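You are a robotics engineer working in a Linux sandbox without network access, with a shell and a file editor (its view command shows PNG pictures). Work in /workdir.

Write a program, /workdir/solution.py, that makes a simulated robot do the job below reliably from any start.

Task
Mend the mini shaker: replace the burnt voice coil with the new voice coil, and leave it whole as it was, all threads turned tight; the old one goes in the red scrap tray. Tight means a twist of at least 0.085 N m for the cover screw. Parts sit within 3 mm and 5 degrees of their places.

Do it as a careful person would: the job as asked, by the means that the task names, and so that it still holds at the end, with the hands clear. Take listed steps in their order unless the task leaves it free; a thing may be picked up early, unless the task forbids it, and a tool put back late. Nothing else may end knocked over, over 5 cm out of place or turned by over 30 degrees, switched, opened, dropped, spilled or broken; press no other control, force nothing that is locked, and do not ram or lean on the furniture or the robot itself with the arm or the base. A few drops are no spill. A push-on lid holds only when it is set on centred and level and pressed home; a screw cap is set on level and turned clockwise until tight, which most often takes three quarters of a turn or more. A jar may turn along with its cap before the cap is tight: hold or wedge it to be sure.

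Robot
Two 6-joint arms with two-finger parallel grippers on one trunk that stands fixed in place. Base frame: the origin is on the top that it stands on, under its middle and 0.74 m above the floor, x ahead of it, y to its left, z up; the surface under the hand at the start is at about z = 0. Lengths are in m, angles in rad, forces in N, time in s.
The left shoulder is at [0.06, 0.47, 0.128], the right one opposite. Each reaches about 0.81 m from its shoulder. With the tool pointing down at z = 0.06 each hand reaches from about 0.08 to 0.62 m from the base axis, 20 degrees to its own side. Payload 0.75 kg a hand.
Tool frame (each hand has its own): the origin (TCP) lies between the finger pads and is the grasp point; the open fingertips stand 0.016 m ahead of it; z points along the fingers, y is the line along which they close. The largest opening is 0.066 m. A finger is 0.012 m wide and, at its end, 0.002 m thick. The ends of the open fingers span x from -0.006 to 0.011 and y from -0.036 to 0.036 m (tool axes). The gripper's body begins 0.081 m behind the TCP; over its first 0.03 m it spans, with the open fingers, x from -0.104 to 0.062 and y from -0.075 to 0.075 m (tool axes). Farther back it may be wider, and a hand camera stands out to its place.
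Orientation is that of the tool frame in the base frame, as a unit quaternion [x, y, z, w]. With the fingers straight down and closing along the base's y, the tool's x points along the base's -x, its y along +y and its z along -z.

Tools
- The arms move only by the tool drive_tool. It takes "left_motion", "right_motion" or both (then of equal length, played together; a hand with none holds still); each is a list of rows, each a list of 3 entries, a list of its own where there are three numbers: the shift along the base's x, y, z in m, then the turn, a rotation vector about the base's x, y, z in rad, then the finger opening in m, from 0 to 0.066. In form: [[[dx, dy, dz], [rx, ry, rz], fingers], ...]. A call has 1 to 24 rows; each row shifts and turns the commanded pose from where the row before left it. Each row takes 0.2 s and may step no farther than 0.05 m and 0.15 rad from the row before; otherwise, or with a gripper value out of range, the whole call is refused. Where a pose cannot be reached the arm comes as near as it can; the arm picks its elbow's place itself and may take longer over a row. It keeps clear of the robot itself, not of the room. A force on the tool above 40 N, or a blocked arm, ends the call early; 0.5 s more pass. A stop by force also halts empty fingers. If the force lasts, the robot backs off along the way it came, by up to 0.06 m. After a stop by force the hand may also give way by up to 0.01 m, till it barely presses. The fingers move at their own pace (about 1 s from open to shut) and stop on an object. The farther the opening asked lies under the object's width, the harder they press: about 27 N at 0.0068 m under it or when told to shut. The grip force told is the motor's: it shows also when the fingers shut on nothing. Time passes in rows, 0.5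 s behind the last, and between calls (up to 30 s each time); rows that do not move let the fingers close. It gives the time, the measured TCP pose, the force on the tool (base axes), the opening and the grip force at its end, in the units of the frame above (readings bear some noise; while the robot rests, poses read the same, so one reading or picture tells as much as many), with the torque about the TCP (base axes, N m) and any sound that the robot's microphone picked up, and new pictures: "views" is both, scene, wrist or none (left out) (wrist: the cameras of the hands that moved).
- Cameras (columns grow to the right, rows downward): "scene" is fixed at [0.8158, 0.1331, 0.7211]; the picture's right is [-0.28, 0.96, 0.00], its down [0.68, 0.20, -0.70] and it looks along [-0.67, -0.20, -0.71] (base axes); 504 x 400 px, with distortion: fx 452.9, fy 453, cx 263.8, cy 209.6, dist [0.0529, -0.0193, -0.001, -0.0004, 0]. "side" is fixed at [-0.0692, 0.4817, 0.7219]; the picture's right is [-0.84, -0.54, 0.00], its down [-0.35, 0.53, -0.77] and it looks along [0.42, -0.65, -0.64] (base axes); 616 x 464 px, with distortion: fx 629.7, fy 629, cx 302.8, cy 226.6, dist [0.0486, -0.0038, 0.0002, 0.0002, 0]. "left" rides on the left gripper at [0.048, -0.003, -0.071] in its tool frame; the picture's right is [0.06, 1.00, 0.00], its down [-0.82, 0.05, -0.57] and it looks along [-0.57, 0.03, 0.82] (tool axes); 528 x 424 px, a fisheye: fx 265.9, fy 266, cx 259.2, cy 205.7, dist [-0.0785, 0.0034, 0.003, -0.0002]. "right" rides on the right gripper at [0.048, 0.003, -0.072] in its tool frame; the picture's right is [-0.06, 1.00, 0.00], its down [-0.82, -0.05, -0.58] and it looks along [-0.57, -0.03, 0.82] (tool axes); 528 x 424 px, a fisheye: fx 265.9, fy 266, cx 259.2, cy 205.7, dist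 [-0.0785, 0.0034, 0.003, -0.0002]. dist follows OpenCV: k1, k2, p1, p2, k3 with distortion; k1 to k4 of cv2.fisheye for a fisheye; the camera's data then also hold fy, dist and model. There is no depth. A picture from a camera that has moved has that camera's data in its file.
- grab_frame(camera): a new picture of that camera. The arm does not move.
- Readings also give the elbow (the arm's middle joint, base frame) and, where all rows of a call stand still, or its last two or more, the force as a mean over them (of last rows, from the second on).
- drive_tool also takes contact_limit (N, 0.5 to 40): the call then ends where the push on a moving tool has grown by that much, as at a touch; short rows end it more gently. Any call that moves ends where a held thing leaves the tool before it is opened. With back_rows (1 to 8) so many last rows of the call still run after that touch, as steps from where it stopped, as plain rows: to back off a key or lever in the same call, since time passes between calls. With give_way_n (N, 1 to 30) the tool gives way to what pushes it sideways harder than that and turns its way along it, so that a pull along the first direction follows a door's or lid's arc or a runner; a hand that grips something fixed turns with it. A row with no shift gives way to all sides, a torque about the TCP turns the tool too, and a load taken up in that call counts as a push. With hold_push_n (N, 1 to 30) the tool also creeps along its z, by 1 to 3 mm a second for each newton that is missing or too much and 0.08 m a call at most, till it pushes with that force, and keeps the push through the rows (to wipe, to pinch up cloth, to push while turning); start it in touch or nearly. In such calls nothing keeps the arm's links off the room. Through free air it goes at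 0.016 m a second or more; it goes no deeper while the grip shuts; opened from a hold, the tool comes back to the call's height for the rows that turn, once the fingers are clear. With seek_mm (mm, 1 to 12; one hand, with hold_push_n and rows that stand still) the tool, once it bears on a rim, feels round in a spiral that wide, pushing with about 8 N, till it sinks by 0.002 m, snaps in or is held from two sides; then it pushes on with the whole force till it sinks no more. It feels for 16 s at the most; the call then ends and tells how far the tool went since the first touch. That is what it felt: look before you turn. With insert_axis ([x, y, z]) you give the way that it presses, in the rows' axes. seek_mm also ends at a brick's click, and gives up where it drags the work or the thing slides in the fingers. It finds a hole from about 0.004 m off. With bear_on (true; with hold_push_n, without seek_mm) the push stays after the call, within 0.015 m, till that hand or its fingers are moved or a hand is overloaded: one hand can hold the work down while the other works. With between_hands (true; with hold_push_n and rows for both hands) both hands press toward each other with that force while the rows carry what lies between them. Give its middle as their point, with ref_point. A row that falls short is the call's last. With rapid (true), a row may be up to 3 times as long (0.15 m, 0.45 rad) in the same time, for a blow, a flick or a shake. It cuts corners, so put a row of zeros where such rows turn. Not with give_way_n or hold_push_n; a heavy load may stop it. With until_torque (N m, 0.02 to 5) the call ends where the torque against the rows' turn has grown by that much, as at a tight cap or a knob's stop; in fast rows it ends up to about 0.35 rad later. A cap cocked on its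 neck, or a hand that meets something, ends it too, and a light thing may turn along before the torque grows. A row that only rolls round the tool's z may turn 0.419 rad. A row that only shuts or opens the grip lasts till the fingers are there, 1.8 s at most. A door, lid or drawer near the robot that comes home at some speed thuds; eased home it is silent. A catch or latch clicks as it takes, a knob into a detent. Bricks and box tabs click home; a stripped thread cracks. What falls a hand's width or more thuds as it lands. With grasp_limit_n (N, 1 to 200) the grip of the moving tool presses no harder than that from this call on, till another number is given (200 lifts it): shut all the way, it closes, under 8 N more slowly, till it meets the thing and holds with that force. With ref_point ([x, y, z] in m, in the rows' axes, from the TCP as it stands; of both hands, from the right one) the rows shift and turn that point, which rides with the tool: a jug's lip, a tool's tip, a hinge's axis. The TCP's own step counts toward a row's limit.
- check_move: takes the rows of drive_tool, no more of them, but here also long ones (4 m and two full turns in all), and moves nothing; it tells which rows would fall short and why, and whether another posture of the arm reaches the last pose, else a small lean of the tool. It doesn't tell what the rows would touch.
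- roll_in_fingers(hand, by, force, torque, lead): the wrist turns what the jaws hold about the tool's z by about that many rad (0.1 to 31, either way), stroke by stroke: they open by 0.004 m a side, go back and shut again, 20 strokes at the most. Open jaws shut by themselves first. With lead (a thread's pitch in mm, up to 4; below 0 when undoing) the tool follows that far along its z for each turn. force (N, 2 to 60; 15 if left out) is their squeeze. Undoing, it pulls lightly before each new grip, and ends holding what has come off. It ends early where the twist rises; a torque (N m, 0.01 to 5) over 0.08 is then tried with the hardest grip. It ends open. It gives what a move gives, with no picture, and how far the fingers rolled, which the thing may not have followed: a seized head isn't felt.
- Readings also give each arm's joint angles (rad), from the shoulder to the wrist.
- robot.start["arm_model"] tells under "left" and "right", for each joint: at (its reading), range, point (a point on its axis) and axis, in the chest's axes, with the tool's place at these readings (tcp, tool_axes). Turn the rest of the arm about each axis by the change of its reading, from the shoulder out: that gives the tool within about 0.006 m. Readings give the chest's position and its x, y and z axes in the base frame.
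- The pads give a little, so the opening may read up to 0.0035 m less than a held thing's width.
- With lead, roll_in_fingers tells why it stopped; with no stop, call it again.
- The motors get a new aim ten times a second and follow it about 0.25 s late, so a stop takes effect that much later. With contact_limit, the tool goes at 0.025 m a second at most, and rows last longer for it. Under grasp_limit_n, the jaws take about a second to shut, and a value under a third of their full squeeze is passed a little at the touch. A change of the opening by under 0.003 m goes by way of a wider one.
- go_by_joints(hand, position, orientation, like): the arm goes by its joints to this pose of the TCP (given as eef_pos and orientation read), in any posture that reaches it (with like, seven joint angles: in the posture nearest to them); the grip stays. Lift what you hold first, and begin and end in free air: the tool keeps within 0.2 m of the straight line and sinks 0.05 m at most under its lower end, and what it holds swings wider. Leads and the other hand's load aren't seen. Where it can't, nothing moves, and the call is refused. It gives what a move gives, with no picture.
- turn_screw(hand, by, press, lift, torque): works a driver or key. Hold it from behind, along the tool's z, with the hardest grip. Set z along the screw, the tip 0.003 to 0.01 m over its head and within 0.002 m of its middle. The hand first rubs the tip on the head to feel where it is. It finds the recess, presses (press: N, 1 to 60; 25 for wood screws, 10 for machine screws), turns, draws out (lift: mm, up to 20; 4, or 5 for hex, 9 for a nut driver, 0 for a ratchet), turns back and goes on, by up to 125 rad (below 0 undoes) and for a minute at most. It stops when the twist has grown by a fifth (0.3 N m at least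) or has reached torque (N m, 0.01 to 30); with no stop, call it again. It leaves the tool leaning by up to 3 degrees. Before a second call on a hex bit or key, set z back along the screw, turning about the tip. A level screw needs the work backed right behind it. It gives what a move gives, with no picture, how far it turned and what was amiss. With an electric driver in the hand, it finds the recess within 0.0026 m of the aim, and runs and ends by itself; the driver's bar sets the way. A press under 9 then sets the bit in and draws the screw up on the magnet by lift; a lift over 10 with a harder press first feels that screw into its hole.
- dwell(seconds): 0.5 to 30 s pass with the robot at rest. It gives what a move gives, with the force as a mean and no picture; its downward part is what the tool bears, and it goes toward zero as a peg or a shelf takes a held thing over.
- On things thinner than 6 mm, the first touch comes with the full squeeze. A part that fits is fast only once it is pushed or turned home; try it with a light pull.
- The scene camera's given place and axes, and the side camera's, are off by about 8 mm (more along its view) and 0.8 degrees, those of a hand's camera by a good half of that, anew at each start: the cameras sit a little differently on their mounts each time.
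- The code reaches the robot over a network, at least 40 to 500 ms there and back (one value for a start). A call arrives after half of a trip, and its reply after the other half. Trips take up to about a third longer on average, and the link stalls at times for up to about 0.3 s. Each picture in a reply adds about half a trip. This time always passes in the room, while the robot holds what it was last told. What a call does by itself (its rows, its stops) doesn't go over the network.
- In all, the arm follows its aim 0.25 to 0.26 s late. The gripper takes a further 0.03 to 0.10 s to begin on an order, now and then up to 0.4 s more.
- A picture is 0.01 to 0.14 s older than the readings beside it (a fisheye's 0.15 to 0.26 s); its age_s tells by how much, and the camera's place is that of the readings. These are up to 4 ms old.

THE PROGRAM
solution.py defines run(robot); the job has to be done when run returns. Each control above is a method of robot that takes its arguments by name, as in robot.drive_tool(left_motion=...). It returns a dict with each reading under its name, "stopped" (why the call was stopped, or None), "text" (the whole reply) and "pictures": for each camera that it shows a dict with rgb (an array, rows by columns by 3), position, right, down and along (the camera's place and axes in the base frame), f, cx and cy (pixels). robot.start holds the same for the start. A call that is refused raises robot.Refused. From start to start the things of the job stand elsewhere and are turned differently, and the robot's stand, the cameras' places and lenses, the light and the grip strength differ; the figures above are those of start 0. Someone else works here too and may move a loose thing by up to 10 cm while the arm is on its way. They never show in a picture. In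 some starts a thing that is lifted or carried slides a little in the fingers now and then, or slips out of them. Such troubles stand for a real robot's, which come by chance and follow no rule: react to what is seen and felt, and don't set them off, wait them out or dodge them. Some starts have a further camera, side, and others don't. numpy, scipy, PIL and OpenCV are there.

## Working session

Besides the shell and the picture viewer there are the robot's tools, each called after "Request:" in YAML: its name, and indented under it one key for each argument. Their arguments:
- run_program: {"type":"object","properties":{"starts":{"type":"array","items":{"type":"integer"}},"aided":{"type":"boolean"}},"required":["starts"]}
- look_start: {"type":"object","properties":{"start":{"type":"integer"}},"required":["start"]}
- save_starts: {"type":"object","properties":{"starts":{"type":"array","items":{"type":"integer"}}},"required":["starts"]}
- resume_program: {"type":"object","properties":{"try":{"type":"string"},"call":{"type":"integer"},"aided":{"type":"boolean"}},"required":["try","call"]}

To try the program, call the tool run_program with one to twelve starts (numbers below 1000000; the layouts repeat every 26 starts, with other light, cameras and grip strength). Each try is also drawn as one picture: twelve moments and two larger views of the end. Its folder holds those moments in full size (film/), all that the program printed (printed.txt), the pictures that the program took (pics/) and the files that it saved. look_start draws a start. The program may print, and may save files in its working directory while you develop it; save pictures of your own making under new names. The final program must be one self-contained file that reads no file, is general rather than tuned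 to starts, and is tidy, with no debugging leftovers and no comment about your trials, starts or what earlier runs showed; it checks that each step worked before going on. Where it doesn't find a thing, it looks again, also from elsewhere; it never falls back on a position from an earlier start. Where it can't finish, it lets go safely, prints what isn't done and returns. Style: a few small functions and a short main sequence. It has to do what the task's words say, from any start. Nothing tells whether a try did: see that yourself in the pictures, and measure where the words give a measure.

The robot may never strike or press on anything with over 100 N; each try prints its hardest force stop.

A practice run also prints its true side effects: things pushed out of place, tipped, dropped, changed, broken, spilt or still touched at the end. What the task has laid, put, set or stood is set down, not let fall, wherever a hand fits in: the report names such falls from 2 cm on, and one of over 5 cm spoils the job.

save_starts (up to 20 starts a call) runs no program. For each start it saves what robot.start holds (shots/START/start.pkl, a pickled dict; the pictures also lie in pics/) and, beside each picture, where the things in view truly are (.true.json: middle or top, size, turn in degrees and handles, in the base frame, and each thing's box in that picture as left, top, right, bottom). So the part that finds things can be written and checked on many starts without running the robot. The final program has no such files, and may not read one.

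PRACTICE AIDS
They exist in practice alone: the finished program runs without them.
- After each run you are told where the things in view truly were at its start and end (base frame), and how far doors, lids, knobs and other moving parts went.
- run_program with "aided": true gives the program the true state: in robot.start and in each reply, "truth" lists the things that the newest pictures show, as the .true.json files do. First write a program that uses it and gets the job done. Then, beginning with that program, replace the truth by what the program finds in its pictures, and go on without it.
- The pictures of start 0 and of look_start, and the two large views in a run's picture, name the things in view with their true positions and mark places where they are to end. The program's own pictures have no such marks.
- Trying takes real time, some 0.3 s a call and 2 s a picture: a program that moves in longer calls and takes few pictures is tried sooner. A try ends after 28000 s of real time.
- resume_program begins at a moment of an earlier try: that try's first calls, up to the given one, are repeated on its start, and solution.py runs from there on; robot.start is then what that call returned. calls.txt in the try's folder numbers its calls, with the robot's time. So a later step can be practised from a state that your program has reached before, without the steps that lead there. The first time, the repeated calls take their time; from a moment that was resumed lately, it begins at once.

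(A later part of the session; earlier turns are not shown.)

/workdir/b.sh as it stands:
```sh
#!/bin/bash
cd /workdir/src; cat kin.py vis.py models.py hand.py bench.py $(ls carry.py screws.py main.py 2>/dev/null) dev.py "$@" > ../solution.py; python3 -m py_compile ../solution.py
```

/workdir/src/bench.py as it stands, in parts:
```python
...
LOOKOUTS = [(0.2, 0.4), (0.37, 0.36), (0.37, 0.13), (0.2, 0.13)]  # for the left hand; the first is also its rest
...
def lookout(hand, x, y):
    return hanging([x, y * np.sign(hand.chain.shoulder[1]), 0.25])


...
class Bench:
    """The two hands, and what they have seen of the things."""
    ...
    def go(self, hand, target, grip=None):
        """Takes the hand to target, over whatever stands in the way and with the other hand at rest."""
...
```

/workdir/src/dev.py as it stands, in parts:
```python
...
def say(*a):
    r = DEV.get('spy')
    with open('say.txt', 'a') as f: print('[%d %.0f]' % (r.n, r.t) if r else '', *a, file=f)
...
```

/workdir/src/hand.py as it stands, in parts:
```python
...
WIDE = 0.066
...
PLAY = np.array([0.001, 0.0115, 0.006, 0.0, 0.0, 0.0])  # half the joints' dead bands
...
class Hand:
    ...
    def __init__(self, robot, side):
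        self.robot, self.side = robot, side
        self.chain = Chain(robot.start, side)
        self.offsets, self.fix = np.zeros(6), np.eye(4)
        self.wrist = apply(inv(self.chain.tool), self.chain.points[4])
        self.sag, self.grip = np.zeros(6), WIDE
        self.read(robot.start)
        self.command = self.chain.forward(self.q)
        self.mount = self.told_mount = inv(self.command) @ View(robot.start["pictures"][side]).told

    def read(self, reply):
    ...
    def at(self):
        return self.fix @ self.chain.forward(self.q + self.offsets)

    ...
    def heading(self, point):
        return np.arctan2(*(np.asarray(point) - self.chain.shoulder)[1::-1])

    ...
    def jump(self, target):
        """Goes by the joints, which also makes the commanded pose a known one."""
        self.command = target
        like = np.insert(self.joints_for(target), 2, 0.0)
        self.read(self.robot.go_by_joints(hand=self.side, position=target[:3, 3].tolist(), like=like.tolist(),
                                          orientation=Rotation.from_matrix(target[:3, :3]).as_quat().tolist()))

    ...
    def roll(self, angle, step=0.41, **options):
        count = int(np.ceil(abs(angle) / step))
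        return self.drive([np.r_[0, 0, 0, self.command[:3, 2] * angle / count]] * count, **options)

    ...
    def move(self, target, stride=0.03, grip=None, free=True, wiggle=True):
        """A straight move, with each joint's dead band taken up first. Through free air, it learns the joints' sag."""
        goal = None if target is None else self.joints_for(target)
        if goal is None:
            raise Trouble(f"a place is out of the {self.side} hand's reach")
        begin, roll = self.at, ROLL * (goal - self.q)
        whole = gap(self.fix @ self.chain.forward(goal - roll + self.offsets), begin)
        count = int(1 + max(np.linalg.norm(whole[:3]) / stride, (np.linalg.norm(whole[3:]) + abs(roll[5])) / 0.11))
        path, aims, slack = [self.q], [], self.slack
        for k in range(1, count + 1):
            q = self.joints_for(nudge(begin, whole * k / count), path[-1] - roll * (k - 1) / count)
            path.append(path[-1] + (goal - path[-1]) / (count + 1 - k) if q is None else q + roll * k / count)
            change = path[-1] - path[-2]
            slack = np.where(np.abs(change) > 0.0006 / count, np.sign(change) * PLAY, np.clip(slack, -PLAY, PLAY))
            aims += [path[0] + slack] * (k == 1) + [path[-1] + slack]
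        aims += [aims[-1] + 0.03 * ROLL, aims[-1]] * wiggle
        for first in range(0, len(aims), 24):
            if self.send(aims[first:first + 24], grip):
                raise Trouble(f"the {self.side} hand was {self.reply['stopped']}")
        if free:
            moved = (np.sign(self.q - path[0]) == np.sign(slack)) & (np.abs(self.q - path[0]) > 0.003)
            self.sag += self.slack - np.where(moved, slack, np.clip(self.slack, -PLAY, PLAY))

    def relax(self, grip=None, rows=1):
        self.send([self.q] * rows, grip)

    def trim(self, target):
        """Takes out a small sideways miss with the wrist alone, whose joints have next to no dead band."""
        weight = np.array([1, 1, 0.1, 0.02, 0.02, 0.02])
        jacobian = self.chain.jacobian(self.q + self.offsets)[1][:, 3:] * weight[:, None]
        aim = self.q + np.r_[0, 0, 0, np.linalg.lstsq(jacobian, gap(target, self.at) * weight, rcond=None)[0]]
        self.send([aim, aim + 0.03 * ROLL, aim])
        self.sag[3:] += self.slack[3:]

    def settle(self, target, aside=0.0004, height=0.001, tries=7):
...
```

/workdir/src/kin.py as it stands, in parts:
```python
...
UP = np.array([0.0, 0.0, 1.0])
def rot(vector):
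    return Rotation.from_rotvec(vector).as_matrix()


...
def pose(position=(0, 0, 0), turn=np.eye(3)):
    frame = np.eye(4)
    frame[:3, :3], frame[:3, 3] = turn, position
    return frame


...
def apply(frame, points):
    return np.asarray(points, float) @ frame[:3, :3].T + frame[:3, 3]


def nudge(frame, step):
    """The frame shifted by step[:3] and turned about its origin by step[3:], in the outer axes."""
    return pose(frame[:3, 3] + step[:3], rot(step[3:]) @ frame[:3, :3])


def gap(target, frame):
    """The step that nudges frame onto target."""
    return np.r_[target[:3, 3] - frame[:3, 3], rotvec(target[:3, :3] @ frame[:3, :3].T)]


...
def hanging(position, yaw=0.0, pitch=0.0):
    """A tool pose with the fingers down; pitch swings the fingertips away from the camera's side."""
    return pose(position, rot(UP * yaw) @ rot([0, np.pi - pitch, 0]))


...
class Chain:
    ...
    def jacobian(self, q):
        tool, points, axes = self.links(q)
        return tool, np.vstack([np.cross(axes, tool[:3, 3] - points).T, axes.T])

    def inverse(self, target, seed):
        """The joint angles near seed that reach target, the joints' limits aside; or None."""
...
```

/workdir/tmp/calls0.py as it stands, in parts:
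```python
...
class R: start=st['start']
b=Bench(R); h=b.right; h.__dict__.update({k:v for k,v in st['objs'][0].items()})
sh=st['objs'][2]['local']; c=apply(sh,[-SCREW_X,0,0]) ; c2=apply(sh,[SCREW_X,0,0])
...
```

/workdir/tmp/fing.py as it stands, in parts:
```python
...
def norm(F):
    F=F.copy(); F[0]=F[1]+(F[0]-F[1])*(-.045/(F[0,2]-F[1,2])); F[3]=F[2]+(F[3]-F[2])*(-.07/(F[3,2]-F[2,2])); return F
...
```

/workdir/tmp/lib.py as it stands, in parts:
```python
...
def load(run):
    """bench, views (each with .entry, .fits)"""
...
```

```bash
cd /workdir && cat > tmp/calls1.py <<'E'
exec(open('/workdir/tmp/lib.py').read())
run='/workdir/runs/'+sys.argv[1]; L=pickle.load(open(run+'/log.pkl','rb')); st=pickle.load(open('/workdir/runs/026_start21/state_surveyed.pkl','rb'))
class R: start=st['start']
b=Bench(R); h=b.right; cmd=None
for e in L:
    if e['name']=='go_by_joints' and e['args']['hand']=='right': cmd=pose(e['args']['position'],Rotation.from_quat(e['args']['orientation']).as_matrix())
    if e['name']=='drive_tool' and 'right_motion' in e['args']:
        for r in e['args']['right_motion']: cmd=nudge(cmd,np.r_[r[0],r[1]])
    if e['name'] in('drive_tool','dwell') and int(sys.argv[2])<=e['n']<=int(sys.argv[3]):
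        h.read(e['reply']); J=h.chain.jacobian(h.q)[1]; tau=J.T@np.r_[h.force,e['reply']['right_wrist_torque']]; c=h.chain.inverse(cmd,h.q)
        m=np.array([r[0]+r[1] for r in e['args'].get('right_motion',[[[0,0,0],[0,0,0]]])])
        print(e['n'],'%.1f'%e['reply']['time'],len(m),'Z' if np.abs(m[:,:3]).max()==0 else 'M','q',(h.q[[1,2,4,5]]*1e3).round(0),'slack',((c-h.q)*1e3).round(0),'tau',tau.round(2))
E
python3 tmp/calls1.py 026_start21 72 85; python3 tmp/calls1.py 027_start21 140 144;  python3 tmp/calls1.py 027_start21 160 168; python3 tmp/calls1.py 027_start21 194 202
```

```text
72 141.7 3 M q [ 852.  682. 1604. 2698.] slack [  2. -19. -28.   5.   6.  -0.] tau [-0.06  2.46  2.35 -0.09  1.1   0.03]
73 142.8 1 Z q [ 850.  689. 1595. 2698.] slack [  1. -17. -35.   3.  15.  -0.] tau [ 0.14  0.13 -1.38  0.17 -1.67 -0.01]
74 146.3 14 Z q [  850.   688.  1599. -2693.] slack [  2. -16. -34.   1.  11.  -9.] tau [-0.17  0.19 -0.41  0.05 -0.5  -0.03]
75 147.4 1 Z q [  850.   679.  1606. -2698.] slack [  1. -16. -25.   2.   4.  -4.] tau [-0.5   1.99  2.09 -0.22  1.13  0.01]
76 149.0 4 Z q [  850.   691.  1595. -1100.] slack [  1. -15. -38.  -3.  16.  10.] tau [-0.48 -1.63 -4.2  -0.25 -3.75  0.03]
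78 152.3 10 Z q [ 845.  696. 1593. 2700.] slack [  2. -11. -42.   2.  17.  10.] tau [0.37 2.01 2.28 0.12 1.28 0.03]
79 153.7 3 M q [ 844.  696. 1593. 2704.] slack [  3. -19. -26.   4.   7.  -1.] tau [-0.07 -0.68 -2.45  0.08 -2.3  -0.01]
80 154.8 1 Z q [ 844.  695. 1593. 2700.] slack [  3. -19. -25.   4.   7.   3.] tau [ 0.08 -0.43 -0.38 -0.02 -0.32 -0.  ]
81 158.4 14 Z q [  840.   698.  1592. -2693.] slack [  3. -15. -29.   3.   8.  -4.] tau [-0.74 -2.41 -4.07 -0.19 -3.13  0.01]
82 159.9 1 Z q [  843.   707.  1583. -2698.] slack [  3. -18. -38.   1.  18.   1.] tau [-0.53 -1.56 -3.45 -0.17 -2.89  0.01]
83 161.4 4 Z q [  843.   703.  1588. -1098.] slack [  3. -17. -35.  -4.  13.  12.] tau [-0.58 -1.21 -2.82 -0.22 -2.38  0.03]
85 164.8 10 Z q [ 838.  694. 1594. 2709.] slack [  2. -13. -24.   1.   7.   6.] tau [ 0.05 -0.22 -0.31  0.14 -0.15  0.03]
140 174.0 4 M q [ 815.  607. 1731.    5.] slack [ -1. -37.  -8.   3.   2.  -9.] tau [-0.08 -1.44 -4.74  0.05 -4.85  0.01]
141 174.9 1 Z q [ 814.  608. 1730.    5.] slack [ -1. -36.  -9.   3.   2.  -9.] tau [ 0.07 -1.67 -4.74  0.1  -4.7  -0.01]
142 175.9 1 Z q [ 813.  606. 1735.    2.] slack [ -1. -35.  -7.   3.  -2.  -6.] tau [ 0.35  2.09  1.2   0.18 -0.03  0.02]
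143 176.8 1 Z q [ 813.  602. 1737.    0.] slack [ -1. -34.  -3.   3.  -5.  -4.] tau [0.08 2.19 1.69 0.07 0.53 0.03]
144 177.7 1 Z q [ 813.  600. 1737.    0.] slack [ -1. -34.  -2.   3.  -5.  -4.] tau [0.02 2.36 1.61 0.02 0.3  0.02]
160 194.6 1 Z q [ 809.  595. 1740.    0.] slack [ -1. -31.   3.   4.  -8.  -4.] tau [-0.66  0.68 -0.06 -0.21 -0.59 -0.04]
161 196.3 5 Z q [ 808.  606. 1731. 1991.] slack [ -1. -30.  -6.  -1.  -0.   5.] tau [ 0.03  1.45  1.55 -0.06  0.85  0.03]
162 198.2 5 Z q [ 808.  609. 1731.    2.] slack [ -1. -30. -10.   1.   2.  -6.] tau [ 0.05 -1.44 -3.97  0.01 -3.9   0.03]
163 199.9 5 Z q [ 808.  613. 1726. 1991.] slack [ -1. -30. -13.   2.   5.   5.] tau [-0.23 -1.57 -4.13 -0.02 -4.    0.01]
164 201.7 5 Z q [ 807.  609. 1731.    2.] slack [ -1. -28. -11.   1.   1.  -6.] tau [-0.01 -1.42 -3.41  0.02 -3.23  0.01]
165 203.4 5 Z q [ 806.  611. 1730. 1991.] slack [ -1. -28. -11.  -0.   1.   5.] tau [-0.2   1.29  0.61  0.03 -0.09  0.01]
166 205.1 5 Z q [ 805.  590. 1744.    7.] slack [ -1. -27.   9.   1. -11. -11.] tau [-0.53 -1.3  -1.58 -0.2  -1.03  0.  ]
167 206.3 1 Z q [ 805.  590. 1744.    5.] slack [ -1. -27.   9.   1. -11.  -9.] tau [-0.26 -1.18 -1.49 -0.06 -1.    0.05]
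168 207.5 1 Z q [ 805.  590. 1744.    5.] slack [ -1. -27.   9.   1. -11.  -9.] tau [-0.12 -1.08 -1.29 -0.02 -0.81  0.01]
194 237.5 1 Z q [ 899.  548. 1700.   -5.] slack [ -1. -29.  13.   1. -14.  -3.] tau [0.59 0.5  0.3  0.27 0.04 0.03]
195 239.2 5 Z q [ 898.  551. 1696. 1981.] slack [ -2. -29.  11.  -0. -11.  11.] tau [0.31 0.82 0.71 0.04 0.34 0.01]
196 240.9 5 Z q [ 899.  565. 1688.    3.] slack [ -1. -30.  -4.   1.  -1. -11.] tau [-0.06 -1.52 -3.29 -0.01 -3.17  0.03]
197 242.6 5 Z q [ 898.  571. 1682. 1983.] slack [ -1. -29.  -9.   2.   3.   9.] tau [-0.17 -0.7  -2.19 -0.15 -2.37  0.03]
198 244.4 5 Z q [ 897.  546. 1702.   -3.] slack [ -1. -28.  14.   1. -15.  -5.] tau [0.13 0.41 1.01 0.08 1.06 0.04]
199 246.3 5 Z q [ 897.  562. 1689. 1988.] slack [ -1. -28.   0.  -0.  -4.   4.] tau [ 0.7   0.52 -0.14  0.14 -0.56 -0.01]
200 248.1 5 Z q [ 897.  569. 1684.   -2.] slack [ -0. -27.  -8.   1.   3.  -6.] tau [-0.01 -0.55 -2.49  0.05 -2.81 -0.  ]
201 249.2 1 Z q [ 897.  569. 1684.   -7.] slack [ -1. -27.  -8.   3.   3.  -1.] tau [-0.33 -0.76 -2.41 -0.06 -2.57  0.02]
202 250.4 1 Z q [ 896.  569. 1684.   -7.] slack [ -1. -26.  -9.   3.   3.  -1.] tau [ 0.47 -1.39 -2.6   0.21 -2.39  0.05]
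```

```bash
cd /workdir && cat > tmp/jit.py <<'E'
import pickle,glob,numpy as np,sys
for f in sorted(sum((glob.glob(f'/workdir/runs/{p}/log.pkl') for p in sys.argv[1:]),[])):
    L=pickle.load(open(f,'rb')); prev={}; D=[]
    for e in L:
        if e['name'] in('drive_tool','go_by_joints','dwell'):
            for s in('left','right'):
                p=np.array(e['reply'][s+'_eef_pos']); m=e['args'].get(s+'_motion')
                if m and s in prev and np.abs([r[0] for r in m]).max()==0 and not e['reply']['stopped']:
                    D.append((s=='left',e['reply'][s+'_joint angles'][3],(p-prev[s])[2]*1e3))
                prev[s]=p
    D=np.array(D); out=[]
    if not len(D): continue
    for l in (0,1):
      for a in np.arange(.4,2.2,.1):
        d=D[(D[:,0]==l)&(D[:,1]>=a)&(D[:,1]<a+.1),2]
        if len(d)>7: out.append('%s%.1f: %.1f/%.1f(%d)'%('RL'[l],a,d.std(),np.abs(d).max(),len(d)))
    print(f.split('/')[-2],' '.join(out))
E
python3 tmp/jit.py '023*' '026*' '027*'; grep screw runs/026_start11/say.txt | grep -v fit | cut -c1-70
```

```text
023_start0 R1.7: 0.4/1.6(32)
023_start1 R1.3: 0.2/0.6(32)
023_start12 R1.5: 0.1/0.4(32)
023_start14 L1.6: 0.1/0.4(32)
023_start9 R1.2: 0.2/0.6(32)
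026_start11 L1.1: 1.0/2.8(45) L1.5: 0.6/2.1(46)
026_start2 R1.2: 0.7/4.0(51) R1.7: 0.4/1.4(37)
026_start21 R0.6: 2.4/5.4(17) R0.7: 2.3/5.4(31)
027_start21 R0.5: 2.5/7.5(24) R0.6: 1.0/2.2(12) R0.8: 0.3/0.8(18) R1.1: 0.2/0.8(18) R1.3: 0.1/0.2(18) R1.6: 0.2/0.7(18)
[59 115] screw True rise -0.01 miss [-1.3 -0.1 20.2]
[67 128] screw True rise 0.66 miss [0.3 0.3 0.4]
[74 140] screw True rise 1.39 miss [ 0.7 -1.1  1. ]
[81 151] screw True rise 2.39 miss [-0.1  0.5  1.1]
[88 163] screw True rise 3.43 miss [ 0.1 -0.3  0.9]
[95 175] screw True rise 4.31 miss [ 0.4 -0.3  1.1]
[104 189] screw True rise 5.21 miss [-0.   0.5 -0.2]
[111 201] screw True rise 5.93 miss [0.1 0.6 0.7]
[118 213] screw True rise 5.54 miss [0.2 0.1 2.3]
[126 226] screw True rise 5.53 miss [ 0.1 -0.1  0.7]
[134 238] screw True rise -0.05 miss [ 0.1  1.9 16.8]
[143 254] screw True rise 0.64 miss [-0.4  0.4  1.8]
[153 270] screw True rise 1.53 miss [-0.5 -0.9  1.1]
[166 290] screw True rise 2.13 miss [ 1.9 -1.9  2.6]
[179 312] screw True rise 3.31 miss [-0.1 -0.7 -1.2]
[186 324] screw True rise 4.36 miss [-0.3 -1.  -1.4]
[198 341] screw True rise 4.47 miss [ 2.9 -2.8  3.8]
[208 356] screw True rise 5.76 miss [ 0.9 -3.   0.6]
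[215 368] screw True rise 6.55 miss [ 1.5 -0.5 -1.4]
[222 381] screw True rise 6.68 miss [ 1.  -1.1 -0.3]
```

```bash
cd /workdir && sed -i "s/h=b.right; h.__dict__.update({k:v for k,v in st\['objs'\]\[0\].items()})/I=int(sys.argv[4]); h=b.hands[I]; h.__dict__.update({k:v for k,v in st['objs'][I].items()})/; s/e\['args'\]\['right_motion'\]/e['args'][h.side+'_motion']/" tmp/calls0.py && python3 tmp/calls0.py 026_start11 140 200 1 | cut -c1-120 | tr -s ' '
```

```text
140 14 cmd [0. 0. 0.] at [ 0.1 0.4 94.5] yaw 95 tilt 0.2 w 8.6 q3 1.183 [ 3. -5.4 1.2] 
141 1 cmd [0. 0. 0.] at [-0.2 0.2 94.6] yaw 95 tilt 0.1 w 17.6 q3 1.183 [-0.1 0.3 -0.3] 
142 9 cmd [0. 0. 0.] at [-0.3 0.9 95.6] yaw -93 tilt 0.4 w 17.6 q3 1.180 [-0.2 1.2 0.6] 
144 6 cmd [0. 0. 0.] at [-0. 0.1 92.8] yaw 146 tilt 0.1 w 17.6 q3 1.189 [ 5.3 -8.8 1.6] 
145 3 cmd [-0.2 0.2 -1.5] at [-0.9 1. 91.5] yaw 146 tilt 0.2 w 17.6 q3 1.194 [ 1.6 -2.8 1.1] 
146 4 cmd [ 0.7 -1.3 -3.2] at [-0.4 0.5 92.2] yaw 146 tilt 0.1 w 17.6 q3 1.192 [-6.2 10.1 -2.6] 
147 4 cmd [ 0.2 -0.8 1.5] at [-0.2 -0.4 93.9] yaw 146 tilt 0.1 w 17.6 q3 1.185 [-2.9 5.2 0.3] 
148 3 cmd [-0.9 1. 4.1] at [-0.5 -0.6 94. ] yaw 146 tilt 0.1 w 17.6 q3 1.185 [ 6.1 -7.6 1.9] 
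149 1 cmd [0. 0. 0.] at [ 0.2 0.7 93.9] yaw 146 tilt 0.2 w 8.6 q3 1.185 [-1.3 4.6 -0.3] 
150 14 cmd [0. 0. 0.] at [-0.1 0.5 95. ] yaw 95 tilt 0.3 w 8.6 q3 1.180 [ 5.9 -8.8 6.2] 
151 1 cmd [0. 0. 0.] at [-0.3 0.1 95. ] yaw 95 tilt 0.3 w 18.4 q3 1.180 [ 1. -0.7 0.2] 
152 9 cmd [0. 0. 0.] at [-0.7 -0.4 95.3] yaw -93 tilt 0.2 w 18.4 q3 1.180 [ 1.9 -1.8 0. ] 
154 6 cmd [0. 0. 0.] at [-1.3 -0.6 95.3] yaw 146 tilt 0.2 w 18.4 q3 1.180 [ 0.8 -0.8 -0.4] 
155 3 cmd [ 0. -0.1 1.3] at [-1.1 -0.1 95.3] yaw 146 tilt 0.3 w 18.4 q3 1.180 [-2.3 4.4 -2.2] 
156 3 cmd [ 0.9 -0.6 0. ] at [-0.9 -0.4 95.4] yaw 146 tilt 0.2 w 18.4 q3 1.180 [-2.8 4.8 -1.1] 
157 3 cmd [ 0.7 -0.2 0.1] at [ 0.4 -0.6 96.1] yaw 146 tilt 0.4 w 18.4 q3 1.178 [-4.4 7.4 -2.7] 
158 4 cmd [-0.6 1.4 -8.8] at [-0. -0.5 93.5] yaw 146 tilt 0.4 w 18.4 q3 1.187 [-0.6 2.8 2.5] 
159 3 cmd [ 0.2 -1.9 7.7] at [-1.3 -1.2 93.9] yaw 146 tilt 0.1 w 18.4 q3 1.185 [-1.2 1.1 -1.9] 
160 3 cmd [1.4 0.4 0.4] at [-0. -1.2 95.4] yaw 146 tilt 0.2 w 18.4 q3 1.180 [ 0.2 -1.4 -0.6] 
161 3 cmd [ 0.5 -0.5 1.5] at [ 0. -1.2 95.5] yaw 146 tilt 0.3 w 18.4 q3 1.180 [-0.4 1.4 -1. ] 
162 1 cmd [0. 0. 0.] at [ 1.8 -0.6 95.6] yaw 146 tilt 0.4 w 7.6 q3 1.180 [-0.5 2. 0.1] 
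163 14 cmd [0. 0. 0.] at [ 0.1 -1.6 96.6] yaw 95 tilt 0.3 w 7.6 q3 1.175 [ 0.9 -2.9 0.5] 
164 1 cmd [0. 0. 0.] at [ 0.7 -2. 96.8] yaw 95 tilt 0.5 w 17.6 q3 1.175 [ 2.3 -6.2 0.8] 
165 9 cmd [0. 0. 0.] at [ 1.8 -1.4 97.4] yaw -92 tilt 0.7 w 17.6 q3 1.173 [-1.3 2.2 -0.7] 
167 6 cmd [0. 0. 0.] at [ 1.8 -2.6 97.7] yaw 146 tilt 0.8 w 17.6 q3 1.173 [ 2.7 -6. 1.4] 
168 4 cmd [-0.3 2.1 -8.3] at [ 1.2 -0.8 92.9] yaw 146 tilt 0.2 w 17.6 q3 1.182 [-2. 2.6 0.7] 
169 4 cmd [ 0.6 -2.7 17.4] at [ 1.3 -1.5 96.6] yaw 146 tilt 0.2 w 17.6 q3 1.169 [-1.1 -1.4 -4.3] 
170 4 cmd [-2.6 3.1 -5.5] at [-0.7 1. 93. ] yaw 146 tilt 0.4 w 17.6 q3 1.188 [ 8.5 -14.5 -0.4] 
171 4 cmd [ 2. -3.8 -6.3] at [ 2.2 -2. 98.6] yaw 146 tilt 0.5 w 17.6 q3 1.168 [-6. 11.1 -1.4] 
172 4 cmd [-3.5 3.7 -7.4] at [ 0. 0.3 93. ] yaw 146 tilt 0.2 w 17.6 q3 1.185 [-2.2 4.1 1.6] 
173 4 cmd [ 1.6 -3.6 5.5] at [ 0.4 -2.1 95.4] yaw 146 tilt 0.1 w 17.6 q3 1.171 [-6.2 9.2 -1.2] 
174 3 cmd [-0.8 2.4 4. ] at [ 0.6 -1.1 95.6] yaw 146 tilt 0.2 w 17.6 q3 1.169 [ 4. -7.3 1.9] 
175 1 cmd [0. 0. 0.] at [ 1.7 -0.2 95.8] yaw 146 tilt 0.2 w 7.6 q3 1.169 [ 2.2 -3.6 -0.1] 
176 14 cmd [0. 0. 0.] at [ 0. -1. 96.8] yaw 95 tilt 0.3 w 7.6 q3 1.168 [ 0.4 -0.2 -0.2] 
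177 1 cmd [0. 0. 0.] at [ 0. -1. 96.8] yaw 95 tilt 0.2 w 17.6 q3 1.168 [-0.1 0.9 -0.8] 
178 9 cmd [0. 0. 0.] at [ 0. -0.2 94.8] yaw -93 tilt 0.4 w 17.6 q3 1.175 [ 5.3 -9.3 0.8] 
180 6 cmd [0. 0. 0.] at [-0.2 0.3 94.5] yaw 146 tilt 0.5 w 17.6 q3 1.176 [-3.2 6. -3.2] 
181 3 cmd [-0.4 0.5 -0.9] at [-0.6 -0. 94.6] yaw 146 tilt 0.5 w 17.6 q3 1.176 [ 3.7 -6.3 -0.3] 
182 1 cmd [0. 0. 0.] at [ 0.1 0.4 94.6] yaw 146 tilt 0.5 w 8.3 q3 1.176 [ 5.3 -6.2 1.7] 
183 14 cmd [0. 0. 0.] at [ 0. 0.4 95.4] yaw 95 tilt 0.4 w 8.3 q3 1.176 [ 3.8 -7.8 1.2] 
184 1 cmd [0. 0. 0.] at [-0.4 0.2 95.4] yaw 95 tilt 0.4 w 18.4 q3 1.176 [ 2.5 -4.5 0.4] 
185 9 cmd [0. 0. 0.] at [-0.3 -0.7 95.8] yaw -93 tilt 0.2 w 18.4 q3 1.176 [ 4.7 -7.3 2.3] 
187 6 cmd [0. 0. 0.] at [-1.3 0. 94.7] yaw 146 tilt 0.4 w 18.4 q3 1.180 [-1.9 3.9 -1.4] 
188 4 cmd [ 1.6 -2.1 3. ] at [-0.6 -2.8 98.1] yaw 146 tilt 0.3 w 18.4 q3 1.170 [ 2.9 -5.1 2.1] 
189 4 cmd [-0.7 4.2 -5. ] at [-0.8 -0.2 94.5] yaw 146 tilt 0.2 w 18.4 q3 1.182 [ 1. -3.6 0.8] 
190 4 cmd [ 2.3 -3.1 1.8] at [ 0.8 -1.4 99.4] yaw 146 tilt 0.2 w 18.4 q3 1.166 [-6.3 10.8 -2.4] 
191 4 cmd [-2.1 2.9 -6.3] at [-0.6 0.7 93.7] yaw 146 tilt 0.4 w 18.4 q3 1.183 [-0.8 0.1 0.6] 
192 4 cmd [ 2.2 -4.2 6.7] at [ 0.5 -2.7 98.5] yaw 146 tilt 0.4 w 18.4 q3 1.166 [-5.9 10. -2.7] 
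193 4 cmd [-1.9 4.2 -5.5] at [-0.3 0.9 94.3] yaw 146 tilt 0.5 w 18.4 q3 1.180 [-2.1 4.3 0.7] 
194 4 cmd [ 2. -4.6 17. ] at [ 2.2 -3.2 99.5] yaw 146 tilt 0.7 w 18.4 q3 1.164 [ 7.5 -13.9 -1.1] 
195 1 cmd [0. 0. 0.] at [ 4.7 -3.3 100.4] yaw 146 tilt 1.2 w 0.0 q3 1.162 [ 4.7 -6.7 -2.9] 
196 1 cmd [0. 0. 0.] at [ 3.1 -4. 100.8] yaw 146 tilt 1.1 w 18.0 q3 1.162 [ 6.8 -10.5 -1.3] 
197 6 cmd [0. 0. 0.] at [ 2.3 -2.2 101. ] yaw -94 tilt 0.7 w 18.0 q3 1.162 [ 3.6 -4.2 -1. ] 
199 6 cmd [0. 0. 0.] at [ 0.4 -3.6 102. ] yaw 146 tilt 0.6 w 18.0 q3 1.161 [ 1.7 -2.5 -2. ] 
200 4 cmd [ -3.4 5.2 -17.8] at [-1.4 0.4 96.1] yaw 146 tilt 0.4 w 18.0 q3 1.178 [ 0. -0.5 2.2] 
```

```bash
cd /workdir && cat > tmp/calls1.py <<'E'
exec(open('/workdir/tmp/lib.py').read())
run='/workdir/runs/'+sys.argv[1]; L=pickle.load(open(run+'/log.pkl','rb')); st=pickle.load(open(run+'/state_surveyed.pkl','rb'))
class R: start=st['start']
b=Bench(R); h=b.hands[int(sys.argv[4])]; cmd=None; S=h.side; q0=None
for e in L:
    if e['name']=='go_by_joints' and e['args']['hand']==S: cmd=pose(e['args']['position'],Rotation.from_quat(e['args']['orientation']).as_matrix())
    if e['name']=='drive_tool' and S+'_motion' in e['args']:
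        for r in e['args'][S+'_motion']: cmd=nudge(cmd,np.r_[r[0],r[1]])
    if e['name'] in('drive_tool','dwell') and int(sys.argv[2])<=e['n']<=int(sys.argv[3]):
        h.read(e['reply']); c=h.chain.inverse(cmd,h.q); q0=h.q*[1,1,1,1,1,0] if q0 is None else q0
        m=np.array([r[0]+r[1] for r in e['args'].get(S+'_motion',[[[0,0,0],[0,0,0]]])])
        print(e['n'],'%.1f'%e['reply']['time'],len(m),'Z' if np.abs(m[:,:3]).max()==0 else 'M','q',((h.q-q0)*1e3).round(0).astype(int),'cmd',((c-q0)*1e3).round(0).astype(int), 'w%.0f'%(h.width*1e3))
E
python3 tmp/calls1.py 026_start11 154 200 1; python3 - <<'E'
import pickle
L=pickle.load(open('/workdir/runs/026_start11/log.pkl','rb'))
for e in L:
    if e['name']=='drive_tool' and e['n'] in (165,): print(e['reply']['text'][:900])
E
```

```text
154 272.5 6 Z q [    0     0     0     0     0 -2702] cmd [   -2   -18    -3     1    -4 -2702] w18
155 273.8 3 M q [    0     0     0    -2     2 -2705] cmd [    0   -18    -9    -5     2 -2701] w18
156 275.0 3 M q [    0     0     0    -2     0 -2702] cmd [    0   -18    -9    -7    -2 -2696] w18
157 276.3 3 M q [    0     0    -2    -6    -2 -2697] cmd [    0   -18    -9    -9    -5 -2693] w18
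158 277.8 4 M q [    0     0     7    -6   -11 -2700] cmd [   -3    -6    -1    -2    -9 -2699] w18
159 279.0 3 M q [    0     0     5     3    -9 -2702] cmd [   -2   -17    -7    -1    -9 -2699] w18
160 280.3 3 M q [   -1     0     0    -2    -5 -2702] cmd [   -2   -17    -8    -7    -9 -2697] w18
161 281.6 3 M q [   -1     0     0    -2    -5 -2698] cmd [   -2   -17   -13    -7    -6 -2695] w18
162 282.8 1 Z q [   -4     0     0    -4    -7 -2700] cmd [   -2   -17   -13    -7    -6 -2695] w8
163 286.3 14 Z q [   0    0   -5   -2   -2 2690] cmd [  -2  -17  -13   -6   -6 2704] w8
164 287.4 1 Z q [  -1    0   -5   -2   -5 2697] cmd [  -2  -17  -13   -6   -6 2704] w18
165 289.9 9 Z q [  -1    0   -7   -9   -2 -579] cmd [  -2  -17  -14   -7   -4 -586] w18
167 292.4 6 Z q [   -2     0    -7    -4    -7 -2704] cmd [   -2   -17   -13    -7    -6 -2699] w18
168 294.0 4 M q [   -3     3     2    -2   -11 -2704] cmd [   -5    -4    -8    -4    -3 -2701] w18
169 295.4 4 M q [   -2     4   -11    -2     2 -2702] cmd [   -5   -29   -23     0     4 -2700] w18
170 296.9 4 M q [   -4     0     8     5    -4 -2704] cmd [   -5   -31    -2     3    -2 -2701] w18
171 298.5 4 M q [   -4     0   -12     0     0 -2702] cmd [   -3    -6   -22    -1     0 -2700] w18
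172 300.1 4 M q [   -3     2     5     1    -7 -2704] cmd [   -1    -5     0     0    -4 -2701] w18
173 301.5 4 M q [   -2     5    -9     1     0 -2700] cmd [    0    -5   -18     0     0 -2700] w18
174 302.8 3 M q [   -2     6   -11    -2     6 -2704] cmd [    0   -17   -12    -2     6 -2702] w18
175 304.1 1 Z q [   -6     5   -11     1     7 -2705] cmd [    0   -17   -12    -2     6 -2702] w8
176 307.6 14 Z q [  -1    4  -12   -2    9 2690] cmd [   0  -17  -12   -2    6 2698] w8
177 309.2 1 Z q [  -2    4  -12    1    9 2691] cmd [   0  -17  -12   -2    6 2698] w18
178 311.7 9 Z q [  -2    4   -5   -2    5 -583] cmd [   0  -17  -12   -2    7 -588] w18
180 314.1 6 Z q [   -1     4    -4    -4     5 -2697] cmd [    0   -17   -12    -2     6 -2704] w18
181 315.4 3 M q [   -1     4    -4    -2     5 -2704] cmd [    0   -18    -7    -3     2 -2700] w18
182 316.5 1 Z q [   -2     4    -4    -4     5 -2704] cmd [    0   -18    -7    -3     2 -2700] w8
183 320.1 14 Z q [  -2    2   -4   -2    5 2690] cmd [   0  -18   -7   -2    2 2700] w8
184 321.2 1 Z q [  -2    2   -4    0    5 2695] cmd [   0  -18   -7   -2    2 2700] w18
185 323.7 9 Z q [  -1    1   -4   -2    3 -586] cmd [   0  -18   -7   -3    4 -590] w18
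187 326.2 6 Z q [    0     1     0     0     3 -2704] cmd [    0   -18    -7    -3     2 -2704] w18
188 327.8 4 M q [    0     1   -10     3     2 -2700] cmd [   -2   -18   -16     1     0 -2698] w18
189 329.2 4 M q [   -2     0     2     3    -2 -2704] cmd [   -4   -18     0    -1     1 -2701] w18
190 330.7 4 M q [   -2     0   -14    -2     9 -2698] cmd [   -4    -9   -21    -3     6 -2700] w18
191 332.2 4 M q [   -2     1     3    -2     0 -2704] cmd [   -5    -8    -1     0     0 -2705] w18
192 333.7 4 M q [   -2     2   -14     3     3 -2704] cmd [   -5    -9   -23     2     3 -2704] w18
193 335.2 4 M q [   -4     2     0     3     3 -2704] cmd [   -5    -9    -4     0     3 -2703] w18
194 336.6 4 M q [   -4     1   -16     1     0 -2702] cmd [   -3   -31   -23    -1     2 -2702] w18
195 337.7 1 Z q [   -6     0   -18    -4    -5 -2705] cmd [   -3   -31   -23    -1     2 -2702] w0
196 338.8 1 Z q [   -2     0   -18    -4    -4 -2702] cmd [   -3   -31   -23    -1     2 -2702] w18
197 340.7 6 Z q [  -2   -1  -18   -6    7 -600] cmd [  -3  -31  -23   -2    4 -594] w18
199 343.1 6 Z q [    0    -2   -19     1     7 -2697] cmd [   -3   -31   -23    -1     2 -2698] w18
200 344.6 4 M q [   -1     0    -2     0     7 -2700] cmd [   -3    -9    -2    -2     6 -2701] w18
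time: 289.9
left_eef_pos: [0.3143, 0.0271, 0.0998]
left_orientation: [0.72, 0.693, -0.018, 0.006]
left_contact_force: [-1.3, 2.2, -0.7]
left_wrist_torque: [0.05, 0.07, 0.0]
left_gripper_width: 0.0176
left_gripper_force: 0.1
left_joint angles: [1.037, 0.565, 0.0, 1.173, 0.035, 1.384, -0.579]
left_elbow: [0.1678, 0.288, 0.3489]
right_eef_pos: [0.1941, -0.4108, 0.2528]
right_orientation: [0.014, 1.0, -0.005, -0.001]
right_contact_force: [0.9, -0.6, 0.5]
right_wrist_torque: [0.01, 0.0, 0.0]
right_gripper_width: 0.0659
right_gripper_force: 0.1
right_joint angles: [0.428, -0.696, 0.0, 2.079, -0.009, 1.766, 0.452]
right_elbow: [-0.073, -0.5311, 0.3961]
left joints allow a turn about the tool's z of: [2.443, -3.491]
chest position: [0.0, -0.0001, 0.128]
chest axes: [[1.0, 0.0, 0.0], [0.0, 1.0, 0.0], [0.0, 0.0, 1.0]]
```

```bash
cd /workdir && python3 - <<'E'
p='src/hand.py'; s=open(p).read()
s=s.replace("self.sag, self.grip = np.zeros(6), WIDE","self.sag, self.play, self.grip = np.zeros(6), PLAY, WIDE")
s=s.replace("np.sign(change) * PLAY, np.clip(slack, -PLAY, PLAY))","np.sign(change) * self.play, np.clip(slack, -self.play, self.play))")
old=s[s.index("        if free:\n"):s.index("    def relax(")]
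new='''        if free:
            self.learn(self.q - path[0], slack)

    def learn(self, change, slack):
        """Puts the dead bands right after a move: a long one shifts them, a short one only the edge that it met."""
        moved = (np.sign(change) == np.sign(slack)) & (np.abs(change) > 0.003)
        side = np.sign(np.where(moved, slack, self.slack))
        error = self.slack - np.where(moved, slack, np.clip(self.slack, -self.play, self.play))
        if np.abs(change[1:3]).max() > 0.1:
            self.sag = self.sag + error
        else:
            self.sag, self.play = self.sag + error / 2, np.clip(self.play + side * error / 2, 0, 2 * PLAY)

'''
s=s.replace(old,new); open(p,'w').write(s)
E
cat > src/t3.py <<'E'
@dev
def run(robot):
    b = Bench(robot); rng = np.random.default_rng(1)
    for x in b.hands: x.jump(lookout(x, *LOOKOUTS[0]))
    for h in b.hands:
      sg = -np.sign(h.chain.shoulder[1])
      for d in (.42, .50, .525, .535, .545):
        p = h.chain.shoulder*[1,1,0] + rot(UP*sg*1.0) @ [d,0,0] + UP*.14
        T = hanging(p, h.heading(p)); b.go(h, T); h.settle(T); Q = []; Z = []
        for k in range(6): h.roll(2.6*(-1)**k); Q.append(h.q[2]); Z.append(h.at[2,3])
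        out = []
        for k in range(6):
            T = hanging(p + np.r_[rng.normal(0,.001,2), rng.normal(0,.002)], h.heading(p)); n = robot.n; h.settle(T, .0005, .001); m = gap(T, h.at)
            out.append('%d:%.1f/%+.1f' % (robot.n - n, np.hypot(*m[:2])*1e3, m[2]*1e3))
        say(h.side[0], 'wrist %.3f q3 %.2f' % (np.linalg.norm(apply(h.at, h.wrist) - h.chain.shoulder), h.q[2]), 'span %.0f z %.1f' % (np.ptp(Q)*1e3, np.ptp(Z)*1e3), *out, 'play', (h.play[:3]*1e3).round())
E
./b.sh t3.py
```

```text
(no output)
```

Request:
run_program:
  starts: [21,11]

```text
start 21: the program ran to its end; ended at 576 s after 368 calls; force stops 0; side effects: none; picture: runs/028_start21/film.png
truly, at the start (base frame, m): mini shaker body middle [0.41, -0.047, 0.038], turned -62.0 degrees; new voice coil middle [0.291, -0.385, 0.039], turned 82.0 degrees; shaker cover middle [0.41, -0.047, 0.079], turned -62.0 degrees; cover screw middle [0.389, -0.008, 0.07], turned -62.0 degrees; cover screw middle [0.43, -0.086, 0.07], turned -62.0 degrees; burnt voice coil middle [0.41, -0.047, 0.074], turned -62.0 degrees; red scrap tray top [0.341, 0.181, 0.004], turned -102.0 degrees; red scrap tray middle [0.341, 0.181, 0.015], turned -102.0 degrees; t-handle hex key middle [0.35, -0.443, 0.059], turned -7.0 degrees; spares board middle [0.335, -0.401, 0.02], turned -97.0 degrees; shaker leaflet middle [0.626, -0.038, 0.133], turned -92.0 degrees; blue shop towel middle [0.35, 0.438, 0.016], its own corners [[0.361, 0.476, 0.001], [0.429, 0.432, 0.019], [0.403, 0.453, 0.019], [0.229, 0.484, 0.001]], 29% lying open; red shop towel middle [0.62, 0.306, 0.023], its own corners [[0.692, 0.294, 0.011], [0.677, 0.224, 0.001], [0.648, 0.249, 0.02], [0.576, 0.405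, 0.001]], 21% lying open
truly, at the end (base frame, m): mini shaker body middle [0.41, -0.047, 0.038], turned -62.0 degrees; new voice coil middle [0.291, -0.385, 0.039], turned 82.0 degrees; shaker cover middle [0.41, -0.047, 0.079], turned -62.0 degrees; cover screw middle [0.389, -0.008, 0.07], turned -62.0 degrees; cover screw middle [0.43, -0.086, 0.07], turned -62.0 degrees; burnt voice coil middle [0.41, -0.047, 0.074], turned -62.0 degrees; red scrap tray top [0.341, 0.181, 0.004], turned -102.0 degrees; red scrap tray middle [0.341, 0.181, 0.015], turned -102.0 degrees; t-handle hex key middle [0.35, -0.443, 0.059], turned -7.0 degrees; shaker leaflet middle [0.626, -0.038, 0.133], turned -92.0 degrees; spares board middle [0.335, -0.401, 0.02], turned -97.0 degrees; red plug middle [0.219, -0.572, 0.007], turned 90.0 degrees; yellow plug middle [0.219, -0.596, 0.007], turned 90.0 degrees; green plug middle [0.219, -0.62, 0.007], turned 90.0 degrees; blue plug middle [0.219, -0.64, 0.007], turned -90.0 degrees; white plug middle [0.219, -0.668, 0.007], turned 90.0 degrees

start 11: the program ran to its end; ended at 629 s after 421 calls; force stops 0; side effects: none; picture: runs/028_start11/film.png
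truly, at the start (base frame, m): mini shaker body middle [0.318, 0.073, 0.038], turned -94.0 degrees; new voice coil middle [0.385, -0.199, 0.039], turned 164.0 degrees; shaker cover middle [0.318, 0.073, 0.079], turned -94.0 degrees; cover screw middle [0.321, 0.117, 0.07], turned -94.0 degrees; cover screw middle [0.316, 0.029, 0.07], turned -94.0 degrees; burnt voice coil middle [0.318, 0.073, 0.074], turned -94.0 degrees; red scrap tray top [0.3, 0.374, 0.004], turned -97.0 degrees; red lead middle [0.412, -0.47, 0.003]; yellow lead middle [0.412, -0.494, 0.003]; green lead middle [0.412, -0.518, 0.003]; blue lead middle [0.412, -0.542, 0.003]; white lead middle [0.412, -0.566, 0.003]; red shop towel middle [0.57, 0.406, 0.023], its own corners [[0.642, 0.394, 0.011], [0.627, 0.324, 0.001], [0.598, 0.349, 0.02], [0.526, 0.506, 0.001]], 21% lying open; t-handle hex key middle [0.305, -0.265, 0.059], turned -38.0 degrees; red scrap tray middle [0.3, 0.374, 0.015], turned -97.0 degrees; orange t-shirt middle [0.571, -0.327, 0.03], its own corners (two of the hem, then the upper outer ends) [[0.539, -0.338, 0.009], [0.565, -0.345, 0.001], [0.629, -0.413, 0.001], [0.544, -0.227, 0.002]], the middle of its top edge [0.615, -0.31, 0.002], 22% lying open
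truly, at the end (base frame, m): mini shaker body middle [0.318, 0.073, 0.038], turned -94.0 degrees; new voice coil middle [0.385, -0.199, 0.039], turned 164.0 degrees; shaker cover middle [0.318, 0.073, 0.079], turned -94.0 degrees; cover screw middle [0.321, 0.117, 0.07], turned -94.0 degrees; cover screw middle [0.316, 0.029, 0.07], turned -94.0 degrees; burnt voice coil middle [0.318, 0.073, 0.074], turned -94.0 degrees; red scrap tray top [0.3, 0.374, 0.004], turned -97.0 degrees; shaker leaflet middle [0.548, 0.002, 0.133], turned -91.0 degrees; t-handle hex key middle [0.305, -0.265, 0.059], turned -38.0 degrees; red plug middle [0.169, -0.472, 0.007], turned 90.0 degrees; yellow plug middle [0.169, -0.496, 0.007], turned 90.0 degrees; spares board middle [0.314, -0.221, 0.02], turned -128.0 degrees; green plug middle [0.169, -0.52, 0.007], turned 90.0 degrees; blue plug middle [0.169, -0.54, 0.007], turned -90.0 degrees; white plug middle [0.169, -0.568, 0.007], turned 90.0 degrees; red lead middle [0.412, -0.47, 0.003]
```

```bash
cd /workdir && cut -c1-170 runs/028_start*/say.txt
```

```text
[29 46] r wrist 0.470 q3 1.56 span 5 z 0.7 7:0.7/+0.4 2:0.4/+0.6 1:0.4/+0.3 2:0.1/+0.2 2:0.3/+0.0 3:0.0/-0.2 play [ 2. 12.  8.]
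[72 108] r wrist 0.546 q3 1.09 span 3 z 0.6 4:0.4/+0.7 4:0.3/-0.8 7:1.0/-0.5 2:0.5/+0.3 7:0.1/-0.7 5:0.2/-0.9 play [ 2. 12.  5.]
[122 181] r wrist 0.566 q3 0.93 span 9 z 1.2 7:0.6/-0.2 7:1.3/-0.9 6:0.5/-0.6 2:0.4/-0.1 7:0.8/-0.0 7:0.4/+0.2 play [ 2. 14.  7.]
[159 236] r wrist 0.576 q3 0.83 span 14 z 3.9 7:0.6/-0.2 2:0.4/+0.0 2:0.4/+0.5 3:0.4/-0.4 7:0.2/+0.8 2:0.4/+0.7 play [ 2. 12.  6.]
[210 312] r wrist 0.585 q3 0.72 span 8 z 1.7 7:0.2/+0.8 6:0.3/-1.0 7:0.4/-2.8 7:0.4/-1.2 7:1.3/-1.3 7:1.1/+0.2 play [ 2. 11.  0.]
[251 378] l wrist 0.470 q3 1.56 span 1 z 1.2 2:0.4/+0.2 7:0.2/+0.3 4:0.4/-0.2 5:0.4/-0.5 1:0.2/+0.3 7:0.8/-0.1 play [ 2. 11.  3.]
[299 448] l wrist 0.540 q3 1.13 span 5 z 0.9 6:0.3/+0.6 7:0.5/+0.7 7:1.0/-0.9 5:0.3/+0.5 7:0.5/+1.1 4:0.4/+0.5 play [ 1. 14.  2.]
[333 499] l wrist 0.567 q3 0.92 span 10 z 2.7 7:0.7/+1.2 3:0.2/+0.4 1:0.3/+0.0 5:0.4/+0.1 1:0.1/-0.4 3:0.5/-0.9 play [ 1. 14.  2.]
[374 559] l wrist 0.575 q3 0.84 span 12 z 3.9 7:0.5/-1.3 6:0.3/-0.6 7:1.4/+2.6 4:0.3/-0.4 7:0.4/-0.0 2:0.2/-0.9 play [ 2. 14.  1.]
[421 629] l wrist 0.586 q3 0.72 span 16 z 4.9 5:0.2/-0.8 7:1.9/+0.2 5:0.4/+0.3 6:0.4/-0.9 7:0.4/+0.8 3:0.2/+0.4 play [2. 9. 0.]
[421 629] END cpu 3
[36 59] r wrist 0.470 q3 1.56 span 1 z 0.6 3:0.5/+0.3 2:0.3/+0.9 1:0.1/+0.8 4:0.4/-0.5 7:1.1/-0.6 3:0.2/-0.6 play [ 2. 10.  4.]
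[66 106] r wrist 0.546 q3 1.10 span 6 z 1.2 2:0.4/+0.3 2:0.4/-0.0 7:1.1/-0.8 7:0.4/+0.8 2:0.5/+0.4 2:0.4/+0.6 play [ 2. 14.  4.]
[106 168] r wrist 0.566 q3 0.92 span 6 z 1.8 2:0.3/+0.4 7:1.4/-4.0 7:0.5/-0.8 4:0.5/+0.1 6:0.2/-0.2 5:0.4/+0.6 play [ 2. 11.  1.]
[141 222] r wrist 0.576 q3 0.83 span 17 z 6.0 2:0.2/+0.6 6:0.4/+0.1 6:0.2/-0.1 2:0.4/+0.3 7:0.5/-2.5 0:0.4/+0.2 play [ 2. 13.  4.]
[177 278] r wrist 0.585 q3 0.73 span 5 z 2.6 6:0.1/+0.7 2:0.3/-0.8 2:0.4/-0.8 2:0.4/-0.1 3:0.1/+0.5 7:0.3/+3.4 play [ 2. 12.  0.]
[212 338] l wrist 0.469 q3 1.57 span 1 z 0.2 3:0.4/+0.8 6:0.3/+0.3 4:0.4/-0.3 2:0.4/-0.1 5:0.2/+0.0 4:0.5/+0.8 play [1. 9. 7.]
[246 391] l wrist 0.540 q3 1.14 span 1 z 0.3 2:0.5/+0.5 5:0.5/-0.2 7:0.7/-0.8 7:1.6/-0.6 2:0.4/+0.8 2:0.2/+0.9 play [ 2. 11.  4.]
[293 463] l wrist 0.567 q3 0.91 span 3 z 0.3 5:0.5/-0.7 3:0.4/+0.1 6:0.5/-0.3 7:0.5/-0.6 7:0.3/+0.1 7:0.2/-1.6 play [ 2. 11.  2.]
[328 515] l wrist 0.574 q3 0.85 span 4 z 0.8 3:0.5/-0.3 2:0.1/-0.4 4:0.4/-0.2 3:0.4/+0.9 2:0.4/-0.4 7:0.5/+0.6 play [ 2. 10.  0.]
[368 576] l wrist 0.585 q3 0.72 span 7 z 2.8 7:0.4/+1.0 1:0.5/-0.3 3:0.2/+0.9 7:0.8/-0.1 6:0.2/-0.5 2:0.3/-1.0 play [ 2. 11.  0.]
[368 576] END cpu 3
```

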